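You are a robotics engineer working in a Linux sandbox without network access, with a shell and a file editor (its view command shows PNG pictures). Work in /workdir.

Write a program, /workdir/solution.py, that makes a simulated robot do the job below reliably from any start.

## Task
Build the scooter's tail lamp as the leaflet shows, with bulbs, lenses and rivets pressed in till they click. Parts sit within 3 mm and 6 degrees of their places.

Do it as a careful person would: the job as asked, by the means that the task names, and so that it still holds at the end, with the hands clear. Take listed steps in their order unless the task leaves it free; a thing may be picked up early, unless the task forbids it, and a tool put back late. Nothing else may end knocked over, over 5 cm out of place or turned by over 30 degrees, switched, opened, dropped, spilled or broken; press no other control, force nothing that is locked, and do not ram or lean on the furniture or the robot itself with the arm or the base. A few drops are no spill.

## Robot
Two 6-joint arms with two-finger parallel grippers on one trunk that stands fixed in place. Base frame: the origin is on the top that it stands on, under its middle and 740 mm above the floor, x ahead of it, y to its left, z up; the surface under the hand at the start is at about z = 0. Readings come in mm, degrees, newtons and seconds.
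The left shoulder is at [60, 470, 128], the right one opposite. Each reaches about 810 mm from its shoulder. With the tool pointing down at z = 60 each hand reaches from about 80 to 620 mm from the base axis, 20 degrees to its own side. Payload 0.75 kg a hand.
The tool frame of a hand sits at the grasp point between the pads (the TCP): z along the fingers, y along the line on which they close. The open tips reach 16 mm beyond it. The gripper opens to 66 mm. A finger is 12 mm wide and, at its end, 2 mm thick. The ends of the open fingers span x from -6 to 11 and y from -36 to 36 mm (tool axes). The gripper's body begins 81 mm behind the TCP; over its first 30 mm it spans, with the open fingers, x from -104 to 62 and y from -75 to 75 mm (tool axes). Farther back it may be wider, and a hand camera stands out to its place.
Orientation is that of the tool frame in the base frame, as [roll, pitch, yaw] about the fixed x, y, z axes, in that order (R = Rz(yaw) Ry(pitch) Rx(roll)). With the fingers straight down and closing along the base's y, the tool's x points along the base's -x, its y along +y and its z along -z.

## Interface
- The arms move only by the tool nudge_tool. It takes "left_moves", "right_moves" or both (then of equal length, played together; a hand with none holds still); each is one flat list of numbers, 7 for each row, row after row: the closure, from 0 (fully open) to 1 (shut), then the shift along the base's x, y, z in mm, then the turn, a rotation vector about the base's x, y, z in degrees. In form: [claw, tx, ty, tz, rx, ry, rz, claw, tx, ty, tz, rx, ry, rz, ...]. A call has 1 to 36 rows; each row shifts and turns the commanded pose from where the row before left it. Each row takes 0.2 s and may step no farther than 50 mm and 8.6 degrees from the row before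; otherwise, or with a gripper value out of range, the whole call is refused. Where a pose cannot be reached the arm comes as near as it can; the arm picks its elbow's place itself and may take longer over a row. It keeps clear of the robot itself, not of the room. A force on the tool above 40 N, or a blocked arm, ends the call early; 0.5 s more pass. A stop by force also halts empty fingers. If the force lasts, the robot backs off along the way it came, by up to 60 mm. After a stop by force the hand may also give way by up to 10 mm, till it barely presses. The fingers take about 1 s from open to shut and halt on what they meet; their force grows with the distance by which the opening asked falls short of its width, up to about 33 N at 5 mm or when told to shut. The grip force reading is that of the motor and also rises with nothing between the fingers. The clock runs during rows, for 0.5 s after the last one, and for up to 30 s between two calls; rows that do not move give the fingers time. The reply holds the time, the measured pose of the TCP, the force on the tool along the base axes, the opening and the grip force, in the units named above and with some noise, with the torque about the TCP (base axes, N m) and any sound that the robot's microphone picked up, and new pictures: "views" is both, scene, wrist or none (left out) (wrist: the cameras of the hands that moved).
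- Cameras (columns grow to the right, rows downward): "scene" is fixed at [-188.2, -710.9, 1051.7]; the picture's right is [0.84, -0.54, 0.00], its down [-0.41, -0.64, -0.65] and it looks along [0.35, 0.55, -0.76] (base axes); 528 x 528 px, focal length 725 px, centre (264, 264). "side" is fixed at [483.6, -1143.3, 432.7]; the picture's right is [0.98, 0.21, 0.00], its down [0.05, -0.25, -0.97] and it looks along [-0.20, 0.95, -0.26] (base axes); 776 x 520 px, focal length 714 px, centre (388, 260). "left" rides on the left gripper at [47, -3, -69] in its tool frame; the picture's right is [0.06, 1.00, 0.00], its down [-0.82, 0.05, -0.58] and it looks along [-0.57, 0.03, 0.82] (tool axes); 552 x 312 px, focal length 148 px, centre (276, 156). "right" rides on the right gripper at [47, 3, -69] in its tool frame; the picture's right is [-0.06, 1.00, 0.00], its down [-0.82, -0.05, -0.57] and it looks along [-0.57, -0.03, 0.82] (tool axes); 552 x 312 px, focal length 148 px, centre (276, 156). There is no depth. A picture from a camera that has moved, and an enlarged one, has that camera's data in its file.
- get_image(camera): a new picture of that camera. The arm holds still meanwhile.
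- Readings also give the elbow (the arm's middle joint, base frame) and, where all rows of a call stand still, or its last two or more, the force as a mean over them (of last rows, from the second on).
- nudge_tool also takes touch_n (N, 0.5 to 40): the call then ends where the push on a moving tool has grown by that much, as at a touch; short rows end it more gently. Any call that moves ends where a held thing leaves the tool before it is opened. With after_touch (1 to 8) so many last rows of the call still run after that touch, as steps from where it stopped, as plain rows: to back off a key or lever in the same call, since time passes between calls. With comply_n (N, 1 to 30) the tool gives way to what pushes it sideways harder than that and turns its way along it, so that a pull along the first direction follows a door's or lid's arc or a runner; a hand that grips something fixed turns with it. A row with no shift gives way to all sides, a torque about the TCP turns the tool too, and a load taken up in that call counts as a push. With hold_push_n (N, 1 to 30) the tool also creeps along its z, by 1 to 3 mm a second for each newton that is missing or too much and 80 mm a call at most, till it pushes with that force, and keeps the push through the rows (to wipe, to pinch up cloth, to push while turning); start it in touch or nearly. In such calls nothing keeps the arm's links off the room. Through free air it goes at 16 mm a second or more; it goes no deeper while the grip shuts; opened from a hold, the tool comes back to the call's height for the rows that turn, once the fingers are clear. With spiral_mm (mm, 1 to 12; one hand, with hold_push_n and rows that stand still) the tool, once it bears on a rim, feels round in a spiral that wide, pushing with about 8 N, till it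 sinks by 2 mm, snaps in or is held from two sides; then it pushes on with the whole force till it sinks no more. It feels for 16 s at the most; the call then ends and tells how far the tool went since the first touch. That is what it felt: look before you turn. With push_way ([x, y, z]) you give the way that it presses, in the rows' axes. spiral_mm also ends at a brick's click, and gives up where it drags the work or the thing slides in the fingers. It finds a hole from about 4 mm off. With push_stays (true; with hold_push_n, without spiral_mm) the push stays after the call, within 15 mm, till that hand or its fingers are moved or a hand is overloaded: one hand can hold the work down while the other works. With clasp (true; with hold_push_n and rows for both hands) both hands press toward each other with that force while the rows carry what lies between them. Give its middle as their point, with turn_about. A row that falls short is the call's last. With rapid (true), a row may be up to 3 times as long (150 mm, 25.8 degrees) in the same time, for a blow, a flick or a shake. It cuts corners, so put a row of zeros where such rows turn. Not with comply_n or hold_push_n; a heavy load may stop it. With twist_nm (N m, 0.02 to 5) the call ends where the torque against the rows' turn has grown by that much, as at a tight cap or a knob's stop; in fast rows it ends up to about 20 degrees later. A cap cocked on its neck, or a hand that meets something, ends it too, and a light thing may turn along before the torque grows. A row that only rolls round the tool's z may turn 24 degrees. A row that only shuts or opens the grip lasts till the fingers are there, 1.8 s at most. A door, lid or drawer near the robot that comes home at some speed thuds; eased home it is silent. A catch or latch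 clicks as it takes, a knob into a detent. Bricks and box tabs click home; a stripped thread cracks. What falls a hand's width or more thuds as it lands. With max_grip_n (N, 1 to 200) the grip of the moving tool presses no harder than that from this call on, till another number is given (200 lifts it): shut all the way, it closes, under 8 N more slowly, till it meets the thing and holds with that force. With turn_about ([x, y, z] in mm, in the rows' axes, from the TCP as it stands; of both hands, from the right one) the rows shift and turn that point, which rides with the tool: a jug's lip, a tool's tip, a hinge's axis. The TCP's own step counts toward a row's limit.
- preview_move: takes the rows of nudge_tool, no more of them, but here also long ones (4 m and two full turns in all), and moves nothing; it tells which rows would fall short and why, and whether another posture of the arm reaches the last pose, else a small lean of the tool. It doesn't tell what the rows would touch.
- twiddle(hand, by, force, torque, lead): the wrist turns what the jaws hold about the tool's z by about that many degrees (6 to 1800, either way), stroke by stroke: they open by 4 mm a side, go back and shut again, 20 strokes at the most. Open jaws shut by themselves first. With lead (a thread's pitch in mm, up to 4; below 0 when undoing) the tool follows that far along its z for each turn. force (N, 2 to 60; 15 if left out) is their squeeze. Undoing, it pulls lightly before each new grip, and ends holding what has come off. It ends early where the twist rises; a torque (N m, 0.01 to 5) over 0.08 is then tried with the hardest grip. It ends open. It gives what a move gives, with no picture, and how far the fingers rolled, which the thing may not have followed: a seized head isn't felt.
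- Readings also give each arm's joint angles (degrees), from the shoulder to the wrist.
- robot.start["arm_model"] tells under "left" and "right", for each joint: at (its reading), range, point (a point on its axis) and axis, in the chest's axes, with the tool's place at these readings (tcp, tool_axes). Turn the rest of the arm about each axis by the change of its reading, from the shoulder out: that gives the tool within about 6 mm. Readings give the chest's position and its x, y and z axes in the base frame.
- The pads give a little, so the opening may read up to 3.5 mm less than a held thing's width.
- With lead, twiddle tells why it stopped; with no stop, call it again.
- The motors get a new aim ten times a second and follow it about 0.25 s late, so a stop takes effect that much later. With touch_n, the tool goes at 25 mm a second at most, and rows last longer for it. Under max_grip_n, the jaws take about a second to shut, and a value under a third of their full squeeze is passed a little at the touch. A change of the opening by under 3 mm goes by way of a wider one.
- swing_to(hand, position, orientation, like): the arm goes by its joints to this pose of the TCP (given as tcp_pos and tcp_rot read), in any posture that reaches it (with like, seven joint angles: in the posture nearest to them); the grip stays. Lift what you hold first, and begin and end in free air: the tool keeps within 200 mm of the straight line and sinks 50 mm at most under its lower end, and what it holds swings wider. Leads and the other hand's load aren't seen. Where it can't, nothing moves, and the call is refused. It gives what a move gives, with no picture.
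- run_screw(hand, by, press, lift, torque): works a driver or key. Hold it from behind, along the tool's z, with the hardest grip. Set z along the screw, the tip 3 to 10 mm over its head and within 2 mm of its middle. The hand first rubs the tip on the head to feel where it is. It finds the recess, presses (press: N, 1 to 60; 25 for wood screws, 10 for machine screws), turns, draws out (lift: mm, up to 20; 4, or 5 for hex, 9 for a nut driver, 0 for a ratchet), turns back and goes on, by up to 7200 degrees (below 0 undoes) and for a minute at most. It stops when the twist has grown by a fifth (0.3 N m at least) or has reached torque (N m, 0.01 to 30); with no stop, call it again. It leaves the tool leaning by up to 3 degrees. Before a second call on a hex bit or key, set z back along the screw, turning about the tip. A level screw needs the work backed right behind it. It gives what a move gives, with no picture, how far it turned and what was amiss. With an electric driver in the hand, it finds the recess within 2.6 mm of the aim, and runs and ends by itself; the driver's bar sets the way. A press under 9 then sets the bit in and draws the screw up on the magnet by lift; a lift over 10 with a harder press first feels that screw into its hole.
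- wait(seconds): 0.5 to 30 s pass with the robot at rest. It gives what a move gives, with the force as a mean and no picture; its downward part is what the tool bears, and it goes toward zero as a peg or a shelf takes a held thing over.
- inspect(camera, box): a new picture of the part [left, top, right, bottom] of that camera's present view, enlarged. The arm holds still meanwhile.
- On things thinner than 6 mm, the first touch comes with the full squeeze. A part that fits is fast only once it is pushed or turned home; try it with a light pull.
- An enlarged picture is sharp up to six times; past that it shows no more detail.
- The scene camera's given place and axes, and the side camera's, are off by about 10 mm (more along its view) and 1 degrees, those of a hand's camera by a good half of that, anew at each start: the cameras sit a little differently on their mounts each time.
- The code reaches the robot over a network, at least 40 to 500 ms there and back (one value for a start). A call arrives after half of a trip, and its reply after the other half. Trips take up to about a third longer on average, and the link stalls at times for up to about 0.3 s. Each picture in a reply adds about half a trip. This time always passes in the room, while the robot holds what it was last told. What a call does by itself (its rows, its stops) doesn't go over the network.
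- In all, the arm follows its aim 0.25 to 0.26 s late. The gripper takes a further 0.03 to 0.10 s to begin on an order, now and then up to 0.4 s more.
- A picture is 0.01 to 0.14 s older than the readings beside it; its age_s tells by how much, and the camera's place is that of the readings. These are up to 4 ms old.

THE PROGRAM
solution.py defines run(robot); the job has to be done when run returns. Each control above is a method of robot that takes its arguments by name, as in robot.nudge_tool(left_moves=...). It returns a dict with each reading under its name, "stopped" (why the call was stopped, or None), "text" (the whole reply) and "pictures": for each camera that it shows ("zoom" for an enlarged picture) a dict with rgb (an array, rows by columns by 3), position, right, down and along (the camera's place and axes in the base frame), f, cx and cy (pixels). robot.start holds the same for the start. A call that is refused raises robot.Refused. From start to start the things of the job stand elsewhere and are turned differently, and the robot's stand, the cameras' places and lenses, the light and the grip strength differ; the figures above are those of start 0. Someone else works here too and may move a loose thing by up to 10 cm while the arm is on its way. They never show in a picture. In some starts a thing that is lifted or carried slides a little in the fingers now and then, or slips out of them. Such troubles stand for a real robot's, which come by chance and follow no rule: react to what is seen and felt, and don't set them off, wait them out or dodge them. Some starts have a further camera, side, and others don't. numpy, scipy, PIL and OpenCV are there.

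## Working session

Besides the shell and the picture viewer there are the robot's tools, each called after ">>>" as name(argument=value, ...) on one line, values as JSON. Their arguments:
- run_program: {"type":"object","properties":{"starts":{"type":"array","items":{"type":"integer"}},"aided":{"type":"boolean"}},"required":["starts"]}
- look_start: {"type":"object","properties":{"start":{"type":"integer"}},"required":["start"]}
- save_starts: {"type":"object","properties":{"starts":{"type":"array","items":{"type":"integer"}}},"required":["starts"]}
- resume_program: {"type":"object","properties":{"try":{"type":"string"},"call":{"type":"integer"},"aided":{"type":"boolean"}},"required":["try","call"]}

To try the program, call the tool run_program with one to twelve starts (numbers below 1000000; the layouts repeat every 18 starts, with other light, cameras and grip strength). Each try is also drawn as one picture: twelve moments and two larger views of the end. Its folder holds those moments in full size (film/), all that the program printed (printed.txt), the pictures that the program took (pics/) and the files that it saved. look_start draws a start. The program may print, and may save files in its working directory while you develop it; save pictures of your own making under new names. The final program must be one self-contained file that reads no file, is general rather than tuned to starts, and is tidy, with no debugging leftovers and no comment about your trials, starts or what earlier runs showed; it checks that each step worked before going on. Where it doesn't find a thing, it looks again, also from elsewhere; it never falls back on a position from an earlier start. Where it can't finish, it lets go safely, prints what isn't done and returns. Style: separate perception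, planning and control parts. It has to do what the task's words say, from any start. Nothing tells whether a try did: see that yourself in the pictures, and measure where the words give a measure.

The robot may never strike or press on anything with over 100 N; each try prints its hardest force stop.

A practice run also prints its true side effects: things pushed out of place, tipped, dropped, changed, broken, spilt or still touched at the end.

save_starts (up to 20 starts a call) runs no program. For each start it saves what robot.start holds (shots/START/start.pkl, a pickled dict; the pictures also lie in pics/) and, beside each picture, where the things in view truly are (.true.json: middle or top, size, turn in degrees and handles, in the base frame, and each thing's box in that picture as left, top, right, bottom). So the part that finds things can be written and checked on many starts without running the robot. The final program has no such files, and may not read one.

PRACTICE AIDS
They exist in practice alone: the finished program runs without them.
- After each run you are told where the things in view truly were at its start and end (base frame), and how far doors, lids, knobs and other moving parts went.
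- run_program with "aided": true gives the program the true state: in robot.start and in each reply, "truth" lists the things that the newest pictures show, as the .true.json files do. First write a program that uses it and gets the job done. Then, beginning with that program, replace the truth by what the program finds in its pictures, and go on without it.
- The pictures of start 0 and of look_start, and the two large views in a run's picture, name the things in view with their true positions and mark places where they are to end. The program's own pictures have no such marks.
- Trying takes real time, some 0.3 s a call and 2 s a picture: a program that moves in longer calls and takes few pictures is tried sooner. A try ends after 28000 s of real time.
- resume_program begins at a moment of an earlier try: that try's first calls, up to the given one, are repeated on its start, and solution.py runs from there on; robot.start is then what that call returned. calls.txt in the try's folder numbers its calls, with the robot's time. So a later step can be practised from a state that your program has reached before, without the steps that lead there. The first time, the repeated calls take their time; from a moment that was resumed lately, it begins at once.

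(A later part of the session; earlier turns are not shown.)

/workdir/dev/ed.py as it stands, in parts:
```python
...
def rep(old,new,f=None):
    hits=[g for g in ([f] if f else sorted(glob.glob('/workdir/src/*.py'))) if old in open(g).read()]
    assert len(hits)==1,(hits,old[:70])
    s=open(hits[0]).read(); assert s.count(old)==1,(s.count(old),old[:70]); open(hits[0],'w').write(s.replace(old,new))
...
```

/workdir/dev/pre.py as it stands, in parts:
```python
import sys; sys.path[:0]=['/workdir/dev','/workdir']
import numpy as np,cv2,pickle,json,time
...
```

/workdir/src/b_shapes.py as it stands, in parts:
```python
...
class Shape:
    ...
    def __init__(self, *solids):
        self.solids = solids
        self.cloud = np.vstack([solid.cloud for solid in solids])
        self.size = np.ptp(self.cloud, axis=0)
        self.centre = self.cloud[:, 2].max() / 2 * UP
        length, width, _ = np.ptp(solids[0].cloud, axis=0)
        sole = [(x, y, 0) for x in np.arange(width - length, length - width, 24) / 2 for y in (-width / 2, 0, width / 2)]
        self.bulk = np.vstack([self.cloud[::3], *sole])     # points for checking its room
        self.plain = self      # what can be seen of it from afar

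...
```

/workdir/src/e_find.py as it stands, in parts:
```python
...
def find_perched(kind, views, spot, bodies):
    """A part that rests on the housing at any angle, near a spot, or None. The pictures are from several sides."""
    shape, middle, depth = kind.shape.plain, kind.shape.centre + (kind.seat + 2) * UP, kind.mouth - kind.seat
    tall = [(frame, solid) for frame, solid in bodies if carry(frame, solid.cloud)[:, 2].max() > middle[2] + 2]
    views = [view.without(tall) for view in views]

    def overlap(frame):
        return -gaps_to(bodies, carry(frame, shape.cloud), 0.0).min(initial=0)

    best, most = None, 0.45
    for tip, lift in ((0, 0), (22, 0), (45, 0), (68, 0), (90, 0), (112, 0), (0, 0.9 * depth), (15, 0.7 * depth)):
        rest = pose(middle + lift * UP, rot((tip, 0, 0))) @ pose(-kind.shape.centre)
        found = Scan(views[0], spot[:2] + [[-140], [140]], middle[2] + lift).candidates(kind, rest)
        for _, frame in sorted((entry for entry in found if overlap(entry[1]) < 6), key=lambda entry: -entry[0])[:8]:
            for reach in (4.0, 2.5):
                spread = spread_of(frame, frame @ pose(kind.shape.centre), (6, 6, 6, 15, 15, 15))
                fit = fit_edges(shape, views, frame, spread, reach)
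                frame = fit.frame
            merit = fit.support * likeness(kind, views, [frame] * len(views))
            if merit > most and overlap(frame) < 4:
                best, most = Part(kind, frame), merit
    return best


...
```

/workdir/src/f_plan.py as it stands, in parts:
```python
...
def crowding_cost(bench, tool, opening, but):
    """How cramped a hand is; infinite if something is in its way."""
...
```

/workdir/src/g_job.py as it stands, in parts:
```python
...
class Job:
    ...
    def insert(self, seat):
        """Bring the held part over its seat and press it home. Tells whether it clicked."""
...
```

```bash
cd /workdir && cat src/f_plan.py; cat dev/oh3.py; cat dev/ed.py
```

```text
# =============================================================================
# Planning
# =============================================================================

CLEAR_HEIGHT = 58.0     # above every loose part


class Bench:
    """What stands where, and how much room a hand has."""

    def __init__(self, housing, arms):
        self.housing = housing
        self.area = np.array([(0, -335), (600, 425)]) + (0, housing[1, 3])     # this job's share of the bench
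        self.parts = []
        self.leaflets = []
        self.board = []
        self.levels = [housing[2, 3]]       # where the bench's top has been seen
        self.robot = [(pose(), solid) for solid in (prism(50, 0, 45), prism(38, 0, 130, at=(-8, 0)),
                                                    prism(30, 0, 600, at=(-40, 0)))]
        self.robot += [(flat_pose(*arm.links.shoulder[:2]), solid) for arm in arms
                       for solid in (prism(108, 0, 12), Solid([(84, 0), (68, 78)]), prism(50, 0, 165))]
        self.fixed = self.robot + [(housing, solid) for solid in HOUSING.solids]

    @property
    def level(self):
        return np.median(self.levels)

    def seat(self, kind, place):
        return self.housing @ pose((place, 0, kind.seat))

    def on_housing(self, point):
        """The point of the housing's middle line that is nearest to a point."""
        along = np.clip(carry(inverse(self.housing), point)[0], -Housing.RIVET_AT, Housing.RIVET_AT)
        return carry(self.housing, (along, 0, Housing.SOCKET_TOP))

    def next_kind(self):
        return next((kind for kind in ORDER if self.free_places(kind)), None)

    def loose(self, kind):
        return [part for part in self.parts if part.kind is kind and part.place is None]

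    def seated(self):
        return [part for part in self.parts if part.place is not None]

    def uncovered(self, part):
        return not any(other.top > part.top and abs(other.place - part.place) < other.kind.shape.size[0] / 2
                       for other in self.seated())

    def free_places(self, kind):
        taken = [part.place for part in self.parts if part.kind is kind]
        return [place for place in kind.places if place not in taken]

    def missing(self):
        return [kind for kind in ORDER
                for _ in range(len(kind.places) - sum(part.kind is kind for part in self.parts))]

    def part_bodies(self, but=None):
        return [body for part in self.parts if part is not but for body in part.bodies]

    def bodies(self, but=None):
        return self.fixed + self.leaflets + self.part_bodies(but)

    def room(self, points, but=None, enough=12.0):
        """The distance from some points to the bench's top and to each thing, as far as it matters."""
        floor = min(self.level, but.foot) if but else self.level
        bodies = self.bodies(but) + self.board
        return np.r_[min(enough, 2 * (points[:, 2].min() - floor)), gaps_to(bodies, points, enough)]

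    def nearness_to_robot(self, points):
        """From 0, if the points are well away from the robot's own body, to 1."""
        return 1 - gaps_to(self.robot, points, 50.0).min(initial=50.0) / 50

    def trespass(self, points):
        """How far low points reach in among the neighbouring jobs' things."""
        return outside(self.area, points[points[:, 2] < 90])[:, 1].max(initial=0)


@dataclass
class Grasp:
    arm: Arm
    hold: np.ndarray      # the tool's pose in the part's frame
    width: float          # of what lies between the fingers
    opening: float
    cost: float
    goal: np.ndarray = None


def posture_cost(arm, tool):
    """How awkward a tool pose is for an arm; infinite if it is out of reach."""
    margin, q = arm.links.margin(tool), arm.links.solve(tool)
    if abs(tool[2, 1]) > 0.6 or margin < 3 or arm.links.margin(shifted(tool, 45 * UP)) < 0:
        return np.inf
    return (max(0, 25 - margin) / 12) ** 2 + (q[3] / 40) ** 2 + (q[5] / 110) ** 2 + (tool[2, 1] / 0.1) ** 2


def crowding_cost(bench, tool, opening, but):
    """How cramped a hand is; infinite if something is in its way."""
    points = carry(tool, HAND.points(opening))
    room = bench.room(points, but)
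    if room.min() < -0.5:
        return np.inf
    return ((12 / np.maximum(room, 1) - 1 + 12 * np.maximum(1 - room, 0)).sum() + bench.trespass(points) / 8
            + 10 * bench.nearness_to_robot(carry(tool, HAND.span)))


def pose_cost(bench, arm, tool, opening, but):
    cost = posture_cost(arm, tool)
    return cost + crowding_cost(bench, tool, opening, but) if cost < np.inf else cost


def holds_on(part, cramped):
    """Ways to hold a part as it stands or lies: tool poses in its frame, each with its awkwardness."""
    kind, tilt, foot = part.kind, tilt_of(part.frame), part.foot
    yaws = np.arange(0, 360, 180 if kind.oblong else 5 if cramped else 15)
    slides = {0.0: 0.0}
    if kind.oblong or cramped:
        slides.update({side * 0.16 * kind.shape.size[0]: 2.0 for side in (1, -1)})
    if tilt < 45:
        leans = {lean: ((lean - 10) / 14) ** 2 for lean in range(-40 if cramped else -20, 41, 10)}
    elif tilt < 135:
        if kind.oblong and abs(part.frame[2, 1]) > 0.5:
            return
        yaws = np.degrees(np.arctan2(part.frame[2, 1], part.frame[2, 0])) + np.array([0, 180])
        leans = {side * lean: 4.0 - 2 * side for lean in (24, 30, 36, 42, 48, 54, 60, 66, 80, 90, 100) for side in (1, -1)}
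    else:
        leans = {side * lean: 2.0 for lean in range(128, 165, 6) for side in (1, -1)}
    for lean, slide, yaw in itertools.product(leans, slides, yaws):
        angle = np.radians(abs(lean))
        height = kind.tips_at + 7 * np.cos(angle) + 5 * np.sin(angle)
        if abs(lean) > 70:
            height = kind.shape.solids[0].centre[2]
        pad = flat_pose(0, 0, height, yaw) @ pose((slide if kind.oblong else np.clip(slide, -3, 3), 0, 0),
                                                  hand_rotation(0, lean))
        if not kind.oblong and slide * lean > 0:
            continue
        tool = part.frame @ pad @ pose(-Hand.PAD)
        short = foot + 2.0 - carry(tool, HAND.finger[:10])[:, 2].min()
        yield inverse(part.frame) @ shifted(tool, max(0, short) * UP), leans[lean] + slides[slide]


def hold_across(part, point, turn, lean):
    """A hold from above on a lying part, with the pads at a point. At turn 0 the fingers close across it."""
    yaw = np.degrees(np.arctan2(part.frame[1, 2], part.frame[0, 2]))
    return inverse(part.frame) @ pose(point, hand_rotation(yaw + turn, lean)) @ pose(-Hand.PAD)


def end_holds(part):
    """Ways to hold a lying part by its two ends, where there is no room beside it."""
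    pad, across = np.r_[part.centre[:2], max(part.centre[2], part.foot + 9.5)], np.cross(part.frame[:3, 2], UP)
    return [(hold_across(part, pad + aside * across, turn, lean), 6 + abs(lean) / 10 + 4 * abs(aside))
            for turn in (90, -90) for lean in (-45, -35, -20, 0, 20, 35, 45, 55) for aside in (0, 3, -3)]


def tip_holds(part):
    """Ways to nip a lying part with the very fingertips, where they cannot reach down beside it."""
    middle = part.kind.shape.solids[0].centre
    return [(hold_across(part, carry(part.frame, middle + slide * UP) + lift * UP, turn, 0), 2 * lift + abs(slide) / 2)
            for turn in (0, 180) for slide in (-8, -4, 0, 4, 8) for lift in (3.0, 6.0, 8.5)]


def wall_holds():
    """Ways to pinch the surround by one long wall, where there is no room to span it."""
    return [(pose((0, side * 26.2, 11.5), hand_rotation(yaw, lean)) @ pose(-Hand.PAD), 5 + abs(lean) / 10)
            for side in (1, -1) for yaw in (0, 180) for lean in (0, 15, 30)]


def feasible(bench, arms, part, holds, width):
    """Those holds that an arm can take where the part is now, as grasps."""
    grasps = []
    for hold, cost in holds:
        tool = part.frame @ hold
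        postures = [posture_cost(arm, tool) for arm in arms]
        if min(postures) < np.inf:
            crowding, opening = min((crowding_cost(bench, tool, opening, part) + 24 / (opening - width), opening)
                                    for opening in np.minimum(width + np.array([14, 7]), Arm.OPENING))
            if part.perched:    # nothing else may come between the fingers as they close
                crowding = max(crowding, *(crowding_cost(bench, tool, gap, part) for gap in np.arange(width, opening, 3)))
            cost += crowding + 6 * sum(norm(difference(tool, failed)[3:]) < 25 for failed in part.tried)
            grasps += [Grasp(arm, hold, width, opening, cost + posture) for arm, posture in zip(arms, postures)]
    return [grasp for grasp in grasps if grasp.cost < np.inf]


def grasps_of(bench, arms, part):
    grasps = feasible(bench, arms, part, holds_on(part, False), part.kind.width)
    if all(grasp.cost > 18 for grasp in grasps):
        grasps = feasible(bench, arms, part, holds_on(part, True), part.kind.width)
    if part.lying:
        grasps += feasible(bench, arms, part, end_holds(part), part.kind.shape.size[2])
    if not grasps and part.lying and not part.kind.oblong:
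        grasps = feasible(bench, arms, part, tip_holds(part), part.kind.width)
    if not grasps and part.kind is SURROUND and tilt_of(part.frame) < 45:
        grasps = feasible(bench, arms, part, wall_holds(), 4.2)
    return grasps


def turns_of(kind, goal, seated):
    """A goal, in each turn about its own axis in which a part may end up there."""
    step = kind.period if kind.period and (seated or kind.oblong) else 15
    return [goal @ flat_pose(0, 0, 0, turn) for turn in np.arange(0, 360, step)]


def plan_grasp(bench, part, grasps, goals, seated=True):
    """The handiest of these grasps that can take a part to each of some goals, or None."""
    best, known = None, {}

    def put_cost(grasp, frame):
        key = grasp.arm.side, tuple(np.round(frame @ grasp.hold, 2).ravel())
        if key not in known:
            known[key] = pose_cost(bench, grasp.arm, frame @ grasp.hold, grasp.width + 6, part)
        return known[key]

    turns = [turns_of(part.kind, goal, seated) for goal in goals]
    for grasp in sorted(grasps, key=lambda g: g.cost):
        if best and grasp.cost > best.cost:
            break
        puts = [min(frames, key=lambda frame: put_cost(grasp, frame)) for frames in turns]
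        cost = grasp.cost + sum(put_cost(grasp, frame) for frame in puts)
        if cost < (best.cost if best else np.inf):
            best = replace(grasp, cost=cost, goal=puts[0])
    return best


def free_spots(bench, part):
    """Poses for a part on a clear piece of the bench, where the arms reach well.

    One that is upside down is righted by way of its side, onto which a round one sinks by itself.
    """
    tilt, middle = tilt_of(part.frame), bench.housing[:2, 3] * (1, 0)
    tip = 0 if tilt < 45 else 90 if tilt < 135 or part.kind.oblong else 102
    spots = [np.array([x, y]) for x in range(130, 441, 30) for y in range(-150, 151, 30)]
    for gap in (45.0, 25.0, 10.0):
        for x, y in sorted(spots, key=lambda spot: norm((spot - middle) * (0.5, 1))):
            for yaw in range(0, 360, 30) if tip else (90,):
                frame = flat_pose(x, y, bench.level, yaw) @ part.kind.resting(tip, on_end=tip > 0)
                if bench.room(carry(frame, part.kind.shape.bulk), part, gap)[1:].min(initial=gap) >= gap:
                    yield frame


def plan_shift(bench, arms, part, grasps, seat):
    """The handiest way to put a part down elsewhere, so that it can be taken to its seat from there."""
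    plans = []
    for spot in itertools.islice(free_spots(bench, part), 48):
        grasp, moved = plan_grasp(bench, part, grasps, [spot], False), replace(part, frame=spot, tried=[])
        if grasp:
            later = copy.copy(bench)
            later.parts = [moved if other is part else other for other in bench.parts]
            onward = plan_grasp(later, moved, grasps_of(later, arms, moved), [seat])
            plans.append((grasp.cost + (onward.cost if onward else 100), grasp))
        if sum(cost < 100 for cost, _ in plans) > 3:
            break
    return min(plans, key=lambda plan: plan[0])[1] if plans else None


def plan_put(bench, arm, part, held, goal, width, seated):
    """The turn of a goal that suits a part as it really lies in the hand, or None."""
    goals = turns_of(part.kind, goal, seated)
    costs = [pose_cost(bench, arm, shifted(turned, 2.5 * UP) @ inverse(held), width + 4, part) for turned in goals]
    return goals[np.argmin(costs)] if min(costs) < np.inf else None


def plan_push(bench, arms, part):
    """An arm and a tool pose for pressing on a part's top with the shut fingers, and the point that touches."""
    top, plans = np.r_[part.centre[:2], part.top], []
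    for arm, yaw, lean in itertools.product(arms, range(0, 360, 15), (-20, -10, 0, 10, 20)):
        tip = Hand.TIP + (4 * np.sign(lean), 0, 0)
        tool = pose(top, hand_rotation(yaw, lean)) @ pose(-tip)
        plans.append((pose_cost(bench, arm, tool, 0, part) + abs(lean) / 10, arm, tool, tip))
    return min(plans, key=lambda plan: plan[0])[1:]


def choose_part(bench, arms, kind):
    """Which loose part goes next, and to which place; twins are shared out so that both go easily."""
    parts, places = bench.loose(kind), bench.free_places(kind)
    if len(places) == 1:
        return parts[0], places[0]
    costs = {}
    for part in parts:
        grasps = grasps_of(bench, arms, part)
        for place in places:
            grasp = plan_grasp(bench, part, grasps, [bench.seat(kind, place)])
            in_the_way = norm((part.centre - bench.seat(kind, place)[:3, 3])[:2]) < 25
            costs[part, place] = (grasp.cost if grasp else 100) + 400 * part.refused.count(place) - 200 * in_the_way
    sharings = [list(zip(parts, order)) for order in itertools.permutations(places)]
    return min(min(sharings, key=lambda pairs: sum(costs[pair] for pair in pairs)), key=costs.get)


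def raised(tool, points, height):
    """A tool pose, lifted till the points that ride with it are all above a height."""
    return shifted(tool, max(0.0, height - carry(tool, points)[:, 2].min()) * UP)


def raised_clear(bench, tool, points, height, but=None):
    """A raised tool pose in which no part is next to the points, nor between the fingers."""
    points = np.vstack([points, *HAND.fingers(0)])
    tool = raised(tool, points, height)
    while gaps_to(bench.part_bodies(but), carry(tool, points), 8.0).min(initial=8.0) < 8:
        tool = shifted(tool, 5 * UP)
    return tool


def plan_route(bench, arm, goal, points, but=None):
    """Tool poses that lead up, across and down to a goal, as low as is safe."""
    start, routes = arm.tool, []
    sweep = norm((carry(goal, points) - carry(start, points))[:, :2]).max()
    for height in ((0.0,) if sweep < 25 else ()) + (CLEAR_HEIGHT, 75, 100, 140, 200):
        ends = [raised(tool, points, height) for tool in (start, goal)]
        clouds = [carry(arm.links.forward(q), points) for q in arm.links.line(*ends, 14.0, 8.0)]
        room = min(bench.room(cloud, but, 15.0).min() - min(bench.trespass(cloud), 8.0) for cloud in clouds)
        beyond_reach = max(0.0, -min(arm.links.margin(end) for end in ends) - 6)
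        routes.append((room - 2 * beyond_reach, ends + [goal]))
        if routes[-1][0] > min(14.0, 2 + sweep / 5):
            break
    return max(routes, key=lambda route: route[0])[1]


def plan_view(bench, camera, spot, distance=330.0, yaw=0.0):
    """A tool pose from which a camera looks down on a spot as steeply as it can, and its slant."""
    arm, target = camera.arm, np.r_[spot[:2], 0.0]
    axis = unit(np.cross(target - arm.links.shoulder, UP))
    for slant in range(0, 55, 3):
        tool = camera.watching(target, distance, rot(axis * slant) @ hand_rotation(yaw, -6), ahead=6)
        if arm.links.margin(tool) > 3 and bench.room(carry(tool, HAND.points(Arm.OPENING)), None, 25.0).min() > 20:
            return tool, slant
    return None, np.inf


"""oh3.py RUN START[:n]...: replay the searches on the housing"""
from rp import *
INV={v:k for k,v in KN.items()}
def cases(run,s):
    L=load(run,s); V={v.n:v for v in views(L)}
    for e in L:
        if e.get('tag')=='log' and e['kw']['s'].startswith('perched'):
            n=e['n']; k=[k for k in ORDER if k.name in e['kw']['s']][0]; vs=[V[m] for m in sorted(V) if m<=n][-3:]
            T={tuple(x['centre']):x for y in L if y['name']=='inspect' and y['n'] in [v.n for v in vs] for x in y['r'].get('truth') or [] if x['name']==INV[k]}
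            yield n,k,vs,job_at(L,n-3),[(x['centre'],x['tilt']) for x in T.values() if x['centre'][2]>30]
if __name__=='__main__':
    rec=[]; old=S.likeness; fe=S.fit_edges; last=[]; ims=[]
    def fe2(*a,**k): r=fe(*a,**k); last[:]=[r]; return r
    def lk(k,v,f): r=old(k,v,f); rec.append((last[0].support,r,last[0].shown,Part(k,f[0]))); return r
    S.likeness=lk; S.fit_edges=fe2
    for s in sys.argv[2:]:
        s,_,only=s.partition(':'); C=list(cases(sys.argv[1],s))
        for n,k,vs,j,T in C[-1:] if only else C:
            rec.clear(); b=j.bench; v=vs[0]; w=v.tool[:3,:3]@rot((0,-9,0))[:,2]; spot=v.eye+w*(42-v.eye[2])/w[2]; t=time.time()
            p=find_perched(k,vs,spot,[(b.housing,HOUSING.deck)]+b.part_bodies())
            T=[(c,t) for c,t in T if not any(q.kind is k and norm(q.centre-c)<8 for q in b.parts)]
            print(s,n,k.name,[([int(v) for v in c],t) for c,t in T],'->',p and ([int(v) for v in p.centre],round(tilt_of(p.frame))),f'{time.time()-t:.0f}s')
            seen=[]; ims.append(np.hstack([cv2.resize(v.rgb[...,::-1],None,fx=.65,fy=.65,interpolation=cv2.INTER_AREA) for v in vs]))
            for sup,like,sh,p in sorted(rec,key=lambda o:-o[0]*o[1]):
                if all(norm(p.centre-c)>10 for c in seen) and len(seen)<2 and sup*like>(.1 if only else .33):
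                    seen.append(p.centre); print(f'      sup {sup:.2f} like {like:.2f} shown {sh:.2f}',p.centre.round(),round(tilt_of(p.frame)),'OK' if any(norm(p.centre-c)<7 for c,_ in T) else '')
    cv2.imwrite('v/a.png',np.vstack(ims[:4]))
import glob
def rep(old,new,f=None):
    hits=[g for g in ([f] if f else sorted(glob.glob('/workdir/src/*.py'))) if old in open(g).read()]
    assert len(hits)==1,(hits,old[:70])
    s=open(hits[0]).read(); assert s.count(old)==1,(s.count(old),old[:70]); open(hits[0],'w').write(s.replace(old,new))
def between(a,b,new):
    hits=[g for g in sorted(glob.glob('/workdir/src/*.py')) if a in open(g).read()]
    assert len(hits)==1,(hits,a)
    s=open(hits[0]).read(); assert s.count(a)==1,a; i=s.index(a); j=s.index(b,i+len(a)) if b else len(s); open(hits[0],'w').write(s[:i]+new+s[j:])
```

```bash
cd /workdir && cat > /tmp/e1.py <<'EOF'
import sys; sys.path.insert(0,'/workdir/dev')
from ed import *
rep("""        sole = [(x, y, 0) for x in np.arange(width - length, length - width, 24) / 2 for y in (-width / 2, 0, width / 2)]
""","""        sole = [(x / 2, y / 2, 0) for x in np.arange(width - length, length - width, 24) for y in (-width, 0, width)]
""")
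rep("""        leans = {side * lean: 4.0 - 2 * side for lean in (24, 30, 36, 42, 48, 54, 60, 66, 80, 90, 100) for side in (1, -1)}
""","""        leans = {side * lean: 4.0 - 2 * side for lean in (*range(24, 67, 6), 80, 90, 100) for side in (1, -1)}
""")
rep("""                crowding = max(crowding, *(crowding_cost(bench, tool, gap, part) for gap in np.arange(width, opening, 3)))
""","""                closing = [crowding_cost(bench, tool, gap, part) for gap in np.arange(width, opening, 3)]
                crowding = max(crowding, *closing)
""")
rep("""    best, most = None, 0.45
    for tip, lift in ((0, 0), (22, 0), (45, 0), (68, 0), (90, 0), (112, 0), (0, 0.9 * depth), (15, 0.7 * depth)):
""","""    best, most = None, 0.45
    low = [(tip, 0) for tip in (0, 22, 45, 68, 90, 112, 130)]
    for tip, lift in low + [(0, 0.9 * depth), (15, 0.7 * depth), (38, 0.85 * depth)]:
""")
EOF
python3 /tmp/e1.py && ./build final && time ./py dev/oh3.py 027 67:1 83:1
```

```text
67 225 clear bulb [([268, -33, 55], 124)] -> None 4s
      sup 0.61 like 0.68 shown 0.91 [266. -36.  52.] 63 OK
      sup 0.58 like 0.53 shown 1.00 [271. -27.  57.] 104 
83 435 surround [([254, -40, 74], 40)] -> ([254, -41, 74], 40) 19s
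      sup 0.84 like 0.88 shown 0.32 [255. -42.  74.] 40 OK
      sup 0.40 like 0.43 shown 0.29 [261. -40.  48.] 2 
real	0m26.327s
user	0m25.703s
sys	0m0.608s
```

```bash
cd /workdir && cat > /tmp/e1.py <<'EOF'
import sys; sys.path.insert(0,'/workdir/dev')
from ed import *
rep("(0, 22, 45, 68, 90, 112, 130)]","(0, 22, 45, 68, 90, 112)]")
EOF
python3 /tmp/e1.py && ./build && python3 -c "import ast;ast.parse(open('/workdir/solution.py').read())"
```

```text
(no output)
```

>>> run_program(starts=[114,115,116,117,118,119,120,121])

```text
start 114: the program ran to its end; ended at 694 s after 300 calls; force stops 0; side effects: none; picture: runs/028_start114/film.png
truly, at the start (base frame, mm): long reflector middle [484.0, -259.0, 10.0], turned 104.0 degrees; round reflector middle [361.0, 186.0, 10.0], turned 61.0 degrees; round reflector middle [211.0, 54.0, 10.0], turned -28.0 degrees; black lamp surround middle [474.0, -64.0, 7.0], turned -95.0 degrees; clear stop bulb middle [195.0, -332.0, 21.0], turned -107.0 degrees; clear stop bulb middle [146.0, -110.0, 21.0], turned 173.0 degrees; orange indicator bulb middle [201.0, -89.0, 19.0], turned 52.0 degrees; orange indicator bulb middle [306.0, -163.0, 19.0], turned -94.0 degrees; red lens middle [346.0, -82.0, 24.0], turned 84.0 degrees; orange lens middle [174.0, 165.0, 24.0], turned -123.0 degrees; orange lens middle [507.0, 220.0, 24.0], turned 52.0 degrees; push rivet middle [346.0, -168.0, 12.0], turned 127.0 degrees; push rivet middle [202.0, -255.0, 12.0], turned -86.0 degrees; large lapped valve middle [274.0, -405.0, 40.0], turned -90.0 degrees; small lapped valve middle [274.0, -465.0, 40.0], turned -90.0 degrees; bulb board middle [304.0, -255.0, 10.0], turned -90.0 degrees
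truly, at the end (base frame, mm): long reflector middle [263.0, -40.0, 44.0], turned 90.0 degrees; round reflector middle [263.0, 36.0, 44.0], turned 46.0 degrees; round reflector middle [262.0, -116.0, 44.0], turned 48.0 degrees; black lamp surround middle [263.0, -40.0, 41.0], turned -90.0 degrees; clear stop bulb middle [263.0, -20.0, 57.0], turned -90.0 degrees; clear stop bulb middle [263.0, -60.0, 57.0], turned 90.0 degrees; orange indicator bulb middle [263.0, 36.0, 55.0], turned 90.0 degrees; orange indicator bulb middle [263.0, -116.0, 55.0], turned -90.0 degrees; red lens middle [263.0, -40.0, 58.0], turned 90.0 degrees; orange lens middle [263.0, 36.0, 58.0], turned -77.0 degrees; orange lens middle [263.0, -116.0, 58.0], turned 7.0 degrees; push rivet middle [263.0, -157.0, 37.0], turned 170.0 degrees; push rivet middle [263.0, 77.0, 37.0], turned -31.0 degrees; large lapped valve middle [274.0, -405.0, 40.0], turned -90.0 degrees; small lapped valve middle [274.0, -465.0, 40.0], turned -90.0 degrees; piston box middle [275.0, 460.0, 25.0], turned -86.0 degrees
The tail lamp is built.
snaps 9 pops 0

start 115: the program ran to its end; ended at 688 s after 308 calls; force stops 0; side effects: none; picture: runs/028_start115/film.png
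truly, at the start (base frame, mm): long reflector middle [334.0, 123.0, 10.0], turned -119.0 degrees; round reflector middle [154.0, 197.0, 10.0], turned -132.0 degrees; round reflector middle [230.0, 241.0, 10.0], turned -143.0 degrees; black lamp surround middle [456.0, 65.0, 7.0], turned -89.0 degrees; clear stop bulb middle [162.0, -147.0, 21.0], turned 49.0 degrees; clear stop bulb middle [373.0, -175.0, 21.0], turned 89.0 degrees; orange indicator bulb middle [112.0, -169.0, 19.0], turned -130.0 degrees; orange indicator bulb middle [413.0, -324.0, 19.0], turned 106.0 degrees; red lens middle [347.0, -18.0, 24.0], turned -174.0 degrees; orange lens middle [154.0, 36.0, 24.0], turned 30.0 degrees; orange lens middle [385.0, 336.0, 24.0], turned 158.0 degrees; push rivet middle [224.0, -145.0, 12.0], turned 1.0 degrees; push rivet middle [426.0, -185.0, 12.0], turned -142.0 degrees; bulb board middle [304.0, -255.0, 10.0], turned -90.0 degrees; large lapped valve middle [274.0, -405.0, 40.0], turned -90.0 degrees; red rubber seal middle [380.0, -433.0, 14.0], turned -90.0 degrees
truly, at the end (base frame, mm): long reflector middle [263.0, -39.0, 44.0], turned -90.0 degrees; round reflector middle [263.0, 36.0, 44.0], turned -117.0 degrees; round reflector middle [263.0, -117.0, 44.0], turned -130.0 degrees; black lamp surround middle [263.0, -40.0, 41.0], turned -90.0 degrees; clear stop bulb middle [263.0, -60.0, 57.0], turned 90.0 degrees; clear stop bulb middle [263.0, -20.0, 57.0], turned 90.0 degrees; orange indicator bulb middle [263.0, -116.0, 55.0], turned -90.0 degrees; orange indicator bulb middle [263.0, 36.0, 55.0], turned 91.0 degrees; red lens middle [263.0, -40.0, 58.0], turned -90.0 degrees; orange lens middle [263.0, 36.0, 58.0], turned 27.0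 degrees; orange lens middle [263.0, -116.0, 58.0], turned 38.0 degrees; push rivet middle [263.0, -157.0, 37.0], turned 76.0 degrees; push rivet middle [263.0, 77.0, 37.0], turned -101.0 degrees; large lapped valve middle [274.0, -405.0, 40.0], turned -90.0 degrees; small lapped valve middle [274.0, -465.0, 40.0], turned -90.0 degrees; piston box middle [275.0, 460.0, 25.0], turned -86.0 degrees
truly, parts that move: brown carton right top flap turns from 90 (shut) to 0 (open) degrees: -0 at the start, -0 to -0 on the way, -0 at the end
The tail lamp is built.
snaps 9 pops 0

start 116: the program ran to its end; ended at 700 s after 292 calls; force stops 0; side effects: none; picture: runs/028_start116/film.png
truly, at the start (base frame, mm): long reflector middle [175.0, 111.0, 10.0], turned -132.0 degrees; round reflector middle [244.0, 225.0, 10.0], turned -149.0 degrees; round reflector middle [324.0, 180.0, 10.0], turned 100.0 degrees; black lamp surround middle [492.0, -58.0, 7.0], turned -96.0 degrees; clear stop bulb middle [426.0, -335.0, 21.0], turned 86.0 degrees; clear stop bulb middle [132.0, -72.0, 21.0], turned 50.0 degrees; orange indicator bulb middle [397.0, -184.0, 19.0], turned -177.0 degrees; orange indicator bulb middle [185.0, -119.0, 19.0], turned 5.0 degrees; red lens middle [329.0, 76.0, 24.0], turned 33.0 degrees; orange lens middle [392.0, 211.0, 24.0], turned -119.0 degrees; orange lens middle [494.0, 146.0, 24.0], turned -2.0 degrees; push rivet middle [345.0, -128.0, 12.0], turned -31.0 degrees; push rivet middle [84.0, -209.0, 12.0], turned 100.0 degrees; bulb board middle [304.0, -255.0, 10.0], turned -90.0 degrees; large lapped valve middle [274.0, -405.0, 40.0], turned -90.0 degrees; red rubber seal middle [380.0, -433.0, 14.0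], turned -90.0 degrees
truly, at the end (base frame, mm): long reflector middle [263.0, -40.0, 44.0], turned -90.0 degrees; round reflector middle [263.0, 37.0, 44.0], turned -150.0 degrees; round reflector middle [263.0, -116.0, 44.0], turned 54.0 degrees; black lamp surround middle [263.0, -40.0, 41.0], turned -90.0 degrees; clear stop bulb middle [263.0, -20.0, 57.0], turned 91.0 degrees; clear stop bulb middle [263.0, -60.0, 57.0], turned 90.0 degrees; orange indicator bulb middle [263.0, 36.0, 55.0], turned -90.0 degrees; orange indicator bulb middle [263.0, -116.0, 55.0], turned -91.0 degrees; red lens middle [263.0, -40.0, 58.0], turned 90.0 degrees; orange lens middle [263.0, 36.0, 58.0], turned -134.0 degrees; orange lens middle [263.0, -116.0, 58.0], turned -48.0 degrees; push rivet middle [263.0, 77.0, 37.0], turned -2.0 degrees; push rivet middle [263.0, -157.0, 37.0], turned 99.0 degrees; large lapped valve middle [274.0, -405.0, 40.0], turned -90.0 degrees; small lapped valve middle [274.0, -465.0, 40.0], turned -90.0 degrees; piston box middle [275.0, 460.0, 25.0], turned -86.0 degrees
truly, parts that move: brown carton right top flap turns from 90 (shut) to 0 (open) degrees: -0 at the start, -0 to -0 on the way, -0 at the end
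The tail lamp is built.
snaps 9 pops 0

start 117: the program ran to its end; ended at 717 s after 312 calls; force stops 0; side effects: none; picture: runs/028_start117/film.png
truly, at the start (base frame, mm): long reflector middle [160.0, -327.0, 10.0], turned -4.0 degrees; round reflector middle [381.0, -154.0, 10.0], turned -21.0 degrees; round reflector middle [146.0, 29.0, 10.0], turned -158.0 degrees; black lamp surround middle [465.0, -40.0, 7.0], turned -90.0 degrees; clear stop bulb middle [306.0, -3.0, 21.0], turned -89.0 degrees; clear stop bulb middle [188.0, -145.0, 21.0], turned -152.0 degrees; orange indicator bulb middle [435.0, -279.0, 19.0], turned 65.0 degrees; orange indicator bulb middle [278.0, -235.0, 27.0], turned 143.0 degrees; red lens middle [321.0, 81.0, 24.0], turned 137.0 degrees; orange lens middle [302.0, 277.0, 24.0], turned 146.0 degrees; orange lens middle [458.0, 155.0, 24.0], turned -138.0 degrees; push rivet middle [384.0, -71.0, 12.0], turned 134.0 degrees; push rivet middle [447.0, -226.0, 12.0], turned 15.0 degrees; large lapped valve middle [274.0, -405.0, 40.0], turned -90.0 degrees; bulb board middle [304.0, -249.0, 10.0], turned -91.0 degrees; small lapped valve middle [274.0, -465.0, 40.0], turned -90.0 degrees
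truly, at the end (base frame, mm): long reflector middle [263.0, -40.0, 44.0], turned -90.0 degrees; round reflector middle [264.0, -116.0, 44.0], turned -6.0 degrees; round reflector middle [263.0, 36.0, 44.0], turned -129.0 degrees; black lamp surround middle [263.0, -40.0, 41.0], turned -90.0 degrees; clear stop bulb middle [263.0, -20.0, 57.0], turned -90.0 degrees; clear stop bulb middle [263.0, -60.0, 57.0], turned -90.0 degrees; orange indicator bulb middle [263.0, 36.0, 55.0], turned 90.0 degrees; orange indicator bulb middle [263.0, -116.0, 55.0], turned 89.0 degrees; red lens middle [263.0, -40.0, 58.0], turned 90.0 degrees; orange lens middle [263.0, 36.0, 58.0], turned 102.0 degrees; orange lens middle [263.0, -116.0, 58.0], turned -168.0 degrees; push rivet middle [263.0, 77.0, 37.0], turned 103.0 degrees; push rivet middle [263.0, -157.0, 37.0], turned 75.0 degrees; large lapped valve middle [274.0, -405.0, 40.0], turned -90.0 degrees; small lapped valve middle [274.0, -465.0, 40.0], turned -90.0 degrees; piston box middle [275.0, 460.0, 25.0], turned -86.0 degrees
truly, parts that move: brown carton right top flap turns from 90 (shut) to 0 (open) degrees: -0 at the start, -0 to -0 on the way, -0 at the end
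Setback: the red lens is not where it was
The tail lamp is built.
snaps 9 pops 0

start 118: the program ran to its end; ended at 759 s after 306 calls; force stops 0; side effects: none; picture: runs/028_start118/film.png
truly, at the start (base frame, mm): long reflector middle [377.0, 149.0, 10.0], turned 12.0 degrees; round reflector middle [225.0, 72.0, 10.0], turned -17.0 degrees; round reflector middle [455.0, 218.0, 10.0], turned -99.0 degrees; black lamp surround middle [463.0, -82.0, 7.0], turned -92.0 degrees; clear stop bulb middle [137.0, -124.0, 21.0], turned 36.0 degrees; clear stop bulb middle [173.0, -280.0, 21.0], turned 177.0 degrees; orange indicator bulb middle [52.0, -76.0, 19.0], turned 142.0 degrees; orange indicator bulb middle [350.0, -27.0, 19.0], turned 139.0 degrees; red lens middle [282.0, 264.0, 24.0], turned -137.0 degrees; orange lens middle [123.0, 80.0, 24.0], turned 156.0 degrees; orange lens middle [305.0, 69.0, 24.0], turned 11.0 degrees; push rivet middle [438.0, -300.0, 12.0], turned 140.0 degrees; push rivet middle [359.0, -81.0, 12.0], turned -48.0 degrees; bulb board middle [304.0, -255.0, 10.0], turned -90.0 degrees; large lapped valve middle [274.0, -405.0, 40.0], turned -90.0 degrees; hollow dowel middle [225.0, -405.0, 18.0], turned -90.0 degrees
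truly, at the end (base frame, mm): long reflector middle [263.0, -40.0, 44.0], turned -90.0 degrees; round reflector middle [263.0, -117.0, 44.0], turned -63.0 degrees; round reflector middle [263.0, 37.0, 44.0], turned -144.0 degrees; black lamp surround middle [263.0, -40.0, 41.0], turned -90.0 degrees; clear stop bulb middle [263.0, -60.0, 57.0], turned 90.0 degrees; clear stop bulb middle [263.0, -20.0, 57.0], turned -90.0 degrees; orange indicator bulb middle [263.0, 36.0, 55.0], turned 90.0 degrees; red lens middle [263.0, -40.0, 58.0], turned 90.0 degrees; orange lens middle [263.0, 36.0, 58.0], turned 171.0 degrees; orange lens middle [263.0, -116.0, 58.0], turned 85.0 degrees; push rivet middle [263.0, -157.0, 37.0], turned -160.0 degrees; push rivet middle [263.0, 77.0, 37.0], turned -78.0 degrees; large lapped valve middle [274.0, -405.0, 40.0], turned -90.0 degrees; small lapped valve middle [274.0, -465.0, 40.0], turned -90.0 degrees; piston box middle [275.0, 460.0, 25.0], turned -86.0 degrees; valve block middle [249.0, -435.0, 16.0], turned -90.0 degrees
truly, parts that move: brown carton right top flap turns from 90 (shut) to 0 (open) degrees: -0 at the start, -0 to -0 on the way, -0 at the end
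Setback: the fingers have not closed on the surround
The tail lamp is built.
snaps 9 pops 0

start 119: the program ran to its end; ended at 703 s after 319 calls; force stops 0; side effects: none; picture: runs/028_start119/film.png
truly, at the start (base frame, mm): long reflector middle [173.0, 50.0, 10.0], turned 0.0 degrees; round reflector middle [310.0, 105.0, 10.0], turned 13.0 degrees; round reflector middle [256.0, 238.0, 10.0], turned 115.0 degrees; black lamp surround middle [475.0, -10.0, 7.0], turned -94.0 degrees; clear stop bulb middle [140.0, -65.0, 21.0], turned -19.0 degrees; clear stop bulb middle [380.0, -190.0, 21.0], turned 34.0 degrees; orange indicator bulb middle [401.0, -34.0, 19.0], turned 36.0 degrees; orange indicator bulb middle [490.0, -198.0, 19.0], turned 139.0 degrees; red lens middle [522.0, -269.0, 24.0], turned 169.0 degrees; orange lens middle [388.0, -105.0, 24.0], turned 73.0 degrees; orange lens middle [327.0, 312.0, 24.0], turned 18.0 degrees; push rivet middle [363.0, 14.0, 12.0], turned -49.0 degrees; push rivet middle [181.0, -161.0, 12.0], turned -45.0 degrees; bulb board middle [304.0, -255.0, 10.0], turned -90.0 degrees; large lapped valve middle [274.0, -405.0, 40.0], turned -90.0 degrees; red rubber seal middle [380.0, -433.0, 14.0], turned -90.0 degrees
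truly, at the end (base frame, mm): long reflector middle [263.0, -40.0, 44.0], turned -90.0 degrees; round reflector middle [263.0, -116.0, 44.0], turned 14.0 degrees; round reflector middle [263.0, 36.0, 44.0], turned 101.0 degrees; black lamp surround middle [263.0, -40.0, 41.0], turned -90.0 degrees; clear stop bulb middle [263.0, -60.0, 57.0], turned -89.0 degrees; clear stop bulb middle [263.0, -20.0, 57.0], turned 90.0 degrees; orange indicator bulb middle [263.0, 36.0, 55.0], turned 91.0 degrees; orange indicator bulb middle [263.0, -116.0, 55.0], turned 90.0 degrees; red lens middle [263.0, -40.0, 58.0], turned -90.0 degrees; orange lens middle [263.0, 36.0, 58.0], turned 104.0 degrees; orange lens middle [263.0, -116.0, 58.0], turned -57.0 degrees; push rivet middle [263.0, 77.0, 37.0], turned -79.0 degrees; push rivet middle [263.0, -157.0, 37.0], turned -30.0 degrees; large lapped valve middle [274.0, -405.0, 40.0], turned -90.0 degrees; small lapped valve middle [274.0, -465.0, 40.0], turned -90.0 degrees; piston box middle [275.0, 460.0, 25.0], turned -86.0 degrees
truly, parts that move: brown carton right top flap turns from 90 (shut) to 0 (open) degrees: -0 at the start, -0 to -0 on the way, -0 at the end
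PUSH rivet 117
The tail lamp is built.
snaps 9 pops 0

start 120: the program ran to its end; ended at 678 s after 302 calls; force stops 0; side effects: none; picture: runs/028_start120/film.png
truly, at the start (base frame, mm): long reflector middle [332.0, -66.0, 10.0], turned 128.0 degrees; round reflector middle [174.0, 29.0, 10.0], turned -46.0 degrees; round reflector middle [227.0, -154.0, 10.0], turned -172.0 degrees; black lamp surround middle [443.0, -46.0, 7.0], turned 94.0 degrees; clear stop bulb middle [436.0, -211.0, 21.0], turned -158.0 degrees; clear stop bulb middle [359.0, -147.0, 21.0], turned -1.0 degrees; orange indicator bulb middle [151.0, -58.0, 19.0], turned 83.0 degrees; orange indicator bulb middle [115.0, -70.0, 19.0], turned 106.0 degrees; red lens middle [372.0, 204.0, 24.0], turned 44.0 degrees; orange lens middle [301.0, 104.0, 24.0], turned 18.0 degrees; orange lens middle [161.0, 173.0, 24.0], turned 65.0 degrees; push rivet middle [75.0, -62.0, 12.0], turned -125.0 degrees; push rivet middle [78.0, -261.0, 12.0], turned 88.0 degrees; bulb board middle [304.0, -255.0, 10.0], turned -90.0 degrees; large lapped valve middle [274.0, -405.0, 40.0], turned -90.0 degrees; small lapped valve middle [274.0, -465.0, 40.0], turned -90.0 degrees
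truly, at the end (base frame, mm): long reflector middle [263.0, -40.0, 44.0], turned 90.0 degrees; round reflector middle [263.0, 37.0, 44.0], turned -30.0 degrees; round reflector middle [263.0, -116.0, 44.0], turned -142.0 degrees; black lamp surround middle [263.0, -39.0, 41.0], turned 90.0 degrees; clear stop bulb middle [263.0, -20.0, 57.0], turned 90.0 degrees; orange indicator bulb middle [263.0, 36.0, 55.0], turned 91.0 degrees; orange indicator bulb middle [263.0, -116.0, 55.0], turned 91.0 degrees; red lens middle [263.0, -40.0, 58.0], turned -90.0 degrees; orange lens middle [263.0, 36.0, 58.0], turned 78.0 degrees; orange lens middle [263.0, -116.0, 58.0], turned 35.0 degrees; push rivet middle [263.0, -157.0, 37.0], turned -169.0 degrees; push rivet middle [263.0, 77.0, 37.0], turned 86.0 degrees; large lapped valve middle [274.0, -405.0, 40.0], turned -90.0 degrees; small lapped valve middle [274.0, -465.0, 40.0], turned -90.0 degrees; piston box middle [275.0, 460.0, 25.0], turned -86.0 degrees; valve block middle [249.0, -435.0, 16.0], turned -90.0 degrees
truly, parts that move: brown carton back top flap turns from 90 (shut) to 0 (open) degrees: 0 at the start, 0 to 0 on the way, 0 at the end
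The tail lamp is built.
snaps 9 pops 0

start 121: the program ran to its end; ended at 660 s after 308 calls; force stops 0; side effects: none; picture: runs/028_start121/film.png
truly, at the start (base frame, mm): long reflector middle [358.0, -67.0, 10.0], turned -34.0 degrees; round reflector middle [195.0, 54.0, 10.0], turned -68.0 degrees; round reflector middle [284.0, 264.0, 10.0], turned 93.0 degrees; black lamp surround middle [470.0, -22.0, 7.0], turned -95.0 degrees; clear stop bulb middle [153.0, -96.0, 21.0], turned -38.0 degrees; clear stop bulb middle [417.0, -321.0, 21.0], turned 17.0 degrees; orange indicator bulb middle [458.0, -323.0, 19.0], turned -13.0 degrees; orange indicator bulb middle [425.0, -208.0, 19.0], turned -30.0 degrees; red lens middle [366.0, 113.0, 24.0], turned 101.0 degrees; orange lens middle [131.0, 155.0, 24.0], turned 175.0 degrees; orange lens middle [195.0, 237.0, 24.0], turned -84.0 degrees; push rivet middle [223.0, -160.0, 12.0], turned -39.0 degrees; push rivet middle [270.0, 140.0, 12.0], turned -9.0 degrees; bulb board middle [304.0, -255.0, 10.0], turned -90.0 degrees; large lapped valve middle [274.0, -405.0, 40.0], turned -90.0 degrees; tail lamp leaflet middle [637.0, 55.0, 133.0], turned -88.0 degrees
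truly, at the end (base frame, mm): long reflector middle [263.0, -40.0, 44.0], turned 90.0 degrees; round reflector middle [263.0, -116.0, 44.0], turned -130.0 degrees; round reflector middle [263.0, 36.0, 44.0], turned 77.0 degrees; black lamp surround middle [263.0, -40.0, 41.0], turned -90.0 degrees; clear stop bulb middle [263.0, -60.0, 57.0], turned -89.0 degrees; clear stop bulb middle [263.0, -20.0, 57.0], turned 90.0 degrees; orange indicator bulb middle [263.0, -116.0, 55.0], turned 91.0 degrees; orange indicator bulb middle [263.0, 36.0, 55.0], turned 91.0 degrees; red lens middle [263.0, -40.0, 58.0], turned 90.0 degrees; orange lens middle [263.0, 36.0, 58.0], turned -171.0 degrees; orange lens middle [263.0, -116.0, 58.0], turned -129.0 degrees; push rivet middle [263.0, -157.0, 37.0], turned 22.0 degrees; push rivet middle [263.0, 77.0, 37.0], turned -38.0 degrees; large lapped valve middle [274.0, -405.0, 40.0], turned -90.0 degrees; small lapped valve middle [274.0, -465.0, 40.0], turned -90.0 degrees; piston box middle [275.0, 460.0, 25.0], turned -86.0 degrees
truly, parts that move: brown carton right top flap turns from 90 (shut) to 0 (open) degrees: -0 at the start, -0 to -0 on the way, -0 at the end
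The tail lamp is built.
snaps 9 pops 0
```

```bash
cd /workdir && cat dev/show.py dev/vw.py dev/trace.py; ./build final; ./py dev/show.py 028 118 | grep -n -i -B8 -A8 "Setback\|not closed" | head -70
```

```text
import sys; from lg import load
a=sys.argv; L=load(a[1],a[2] if a[2]!='-' else None,False); lo=int(a[3]) if len(a)>3 else 0; hi=int(a[4]) if len(a)>4 else 1e9
for e in L:
    if e.get('tag')=='log' and lo<=e['n']<=hi: print(e['n'],e['kw']['s'][:400])
"""vw.py RUN START n n n ...: logged views with their fits"""
from rp import *
a=sys.argv; L=load(a[1],a[2]); V={v.n:v for v in views(L)}; ims=[]
for n in map(int,a[3:]):
    v=V[n]; im=big(v,1,.8)
    for f in v.fits:
        sh=BYNAME[f['kind']].shape
        for F,col in ((f['guess'],(255,0,0)),(f['frame'],(0,255,0))):
            if F is not None and (col[1] or f['frame'] is None): dots(im,v.project(carry(F,sh.edges(carry(inverse(F),v.eye)).points)),1,col,.8)
    im=cv2.resize(im,(552,312)); cv2.putText(im,str(n),(2,14),0,.5,(0,255,255)); ims.append(im)
if len(ims)%2: ims.append(ims[0]*0)
cv2.imwrite('v/a.png',np.vstack([np.hstack(ims[i:i+2]) for i in range(0,len(ims),2)]))
def f1(v): return ' '.join(f'{x:.1f}' for x in np.atleast_1d(v))
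def f0(v): return ' '.join(f'{x:.0f}' for x in np.atleast_1d(v))
_G={}
def _log(*s): 'r' in _G and _G['r'].note('log',s=' '.join(str(x) for x in s))
def _after(owner,name,fn,before=None):
    get,put=(owner.__getitem__,owner.__setitem__) if isinstance(owner,dict) else (lambda n:getattr(owner,n),lambda n,v:setattr(owner,n,v))
    old=get(name)
    def new(*a,**k):
        if before: before(*a,**k)
        r=old(*a,**k)
        if fn: fn(r,*a,**k)
        return r
    put(name,new)
def _state(j):
    P=lambda p:(p.kind.name,p.frame,p.place)
    return dict(arms=[(a.offsets,a.command,a.command_known,a.claw) for a in j.arms],cams=[(c.mount,c.given_mount,c.given_shift,c.greys) for c in j.cameras.values()],housing=j.bench.housing,
      parts=[P(p) for p in j.bench.parts],leaf=[(f,s.half[1]) for f,s in j.bench.leaflets],working=j.working and j.working.side)
_g=globals()
_after(_g,'fit_edges',lambda r,*a,**k:_G.__setitem__('sup',_G.get('sup',[])+[r.support]))
def _sup(): s=_G.pop('sup',[0]); return f'sup {s[0]:.2f}/{max(s):.2f}/{s[-1]:.2f}#{len(s)}'
_clr=lambda *a,**k:_G.pop('sup',0)
_after(HandCamera,'look_at_box',lambda v,c,b:_G['r'].note('view',what=c.arm.side,camera=v.camera,tool=v.tool,w=c.arm.width,grey=np.median(c.greys,0) if c.greys else 0.))
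_after(Job,'calibrate',lambda r,j:_log('housing',f1(j.bench.housing[:3,3]),f1(yaw_of(j.bench.housing)),[len(c.greys) for c in j.cameras.values()]))
_after(_g,'find_parts',lambda r,v,a,k,w,fallen=0:_log('find',len(v),'views want',len(w),'got',len(r),[(p.kind.name,f0(p.centre),f0(tilt_of(p.frame)),f'{s:.2f}') for p in r for s in [Sighting(p,v).score(k)] if len(w)<13 or s<.6]))
def _loc(r,p,v,b,l):
    _G['r'].note('fit',what='locate',kind=p.kind.name,guess=p.frame,frame=r); _log('locate',None if r is None else f1(difference(p.frame,r))+f' z {r[2,3]:.1f} like {likeness(p.kind,[v],[r]):.2f}',_sup())
_after(_g,'locate',_loc,_clr)
def _inh(r,k,v,h):
    _G['r'].note('fit',what='hand',kind=k.name,guess=v.tool@h,frame=None if r is None else v.tool@r); _log('inhand',None if r is None else f1(difference(pose(Hand.PAD),r@inverse(h)@pose(Hand.PAD))),_sup())
_after(_g,'locate_in_hand',_inh,_clr)
_after(_g,'sits_at',lambda r,p,v,b:(_G['r'].note('fit',what='sits',kind=p.kind.name,guess=p.frame,frame=p.frame),_log('sits' if r else 'NOTSITS',p.kind.name,_sup())),_clr)
_after(Job,'fit_next',None,lambda j:(_G['r'].note('state',**_state(j)),_log('==',(j.bench.next_kind() or RIVET).name)))
_after(Job,'search_housing',lambda r,j,k,s:_log('onhousing',k.name,[(f0(p.centre),f0(tilt_of(p.frame)),p.place) for p in j.bench.parts if p.kind is k and p.perched]),lambda j,k,s:_G['r'].note('state',**_state(j)))
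_after(Job,'take',lambda r,j,p,g:_log('took',g.arm.side,f0(p.centre),'lean',f0(180-tilt_of(g.hold)),'cost',f1(g.cost),'w',g.arm.width))
def _ph(r,a,goal,point,**k):
    j=_G['job']; e=carry(a.tool,point)-carry(goal,point); y=a.tool[:3,1]; _log('pressed',j.load.part.kind.name if j.load else 'BYTIP','err',f1([e@np.cross(UP,y),e@y,e[2]]),'u',f0(carry(inverse(j.bench.housing),carry(goal,point))[0]),a.side,'snaps',sum(x.snaps for x in j.arms),'pops',sum(x.pops for x in j.arms))
_after(Arm,'press_home',_ph)
_after(Job,'__init__',lambda r,j,rb:_G.__setitem__('job',j))
_after(Job,'push',None,lambda j,p:print('PUSH '+p.kind.name+' '+f0(p.place)))
_after(Job,"put_down",None,lambda j,s:_log("PUTDOWN",f0(s[:3,3]),f0(tilt_of(s)),f0(yaw_of(s))))
_print=print
def print(*a,**k): _log('PRINT',*a); 'dev drop' in a[0] or _G.get('last')==a or _print(a[0][:110]); _G['last']=a
_run=run
def run(robot):
    _G['r']=Rec(robot); t=_tm.process_time(); _run(_G['r']); _log('cpu',round(_tm.process_time()-t)); j=_G['job']; _print('snaps',sum(x.snaps for x in j.arms),'pops',sum(x.pops for x in j.arms))
_after(_g,'find_perched',lambda p,k,*a:_log('perched',k.name,p and (f0(p.centre),f0(tilt_of(p.frame)))))
61-231 == red lens
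62-233 locate -0.7 -0.7 3.8 0.0 0.0 0.5 z -1.2 like 0.92 sup 0.76/0.76/0.76#2
63-235 took left 287 263 23 lean 10 cost 3.6 w 45.1
64-238 inhand -0.2 0.0 -1.0 0.1 0.3 0.0 sup 0.79/0.79/0.79#1
65-243 pressed red lens err -0.6 0.2 0.9 u 0 left snaps 7 pops 0
66-246 sits red lens sup 0.83/0.83/0.83#1
67-246 == surround
68-249 locate 0.4 0.4 0.6 0.0 -0.0 -0.0 z -0.9 like 0.77 sup 0.84/0.84/0.84#2
69:251 PRINT Setback: the fingers have not closed on the surround
70-253 == surround
71-257 find 2 views want 1 got 1 [('surround', '435 -58 6', '0', '0.94')]
72-259 locate 0.3 -0.2 -0.3 0.0 -0.0 -0.1 z -1.0 like 0.83 sup 0.87/0.87/0.87#2
73-261 took right 435 -58 6 lean 10 cost 7.6 w 54.4
74-264 inhand 0.6 0.3 -0.4 -0.1 0.1 -0.0 sup 0.86/0.86/0.86#1
75-269 pressed surround err -0.5 0.4 0.6 u 0 right snaps 7 pops 0
76-272 sits surround sup 0.87/0.87/0.87#1
77-272 == rivet
```

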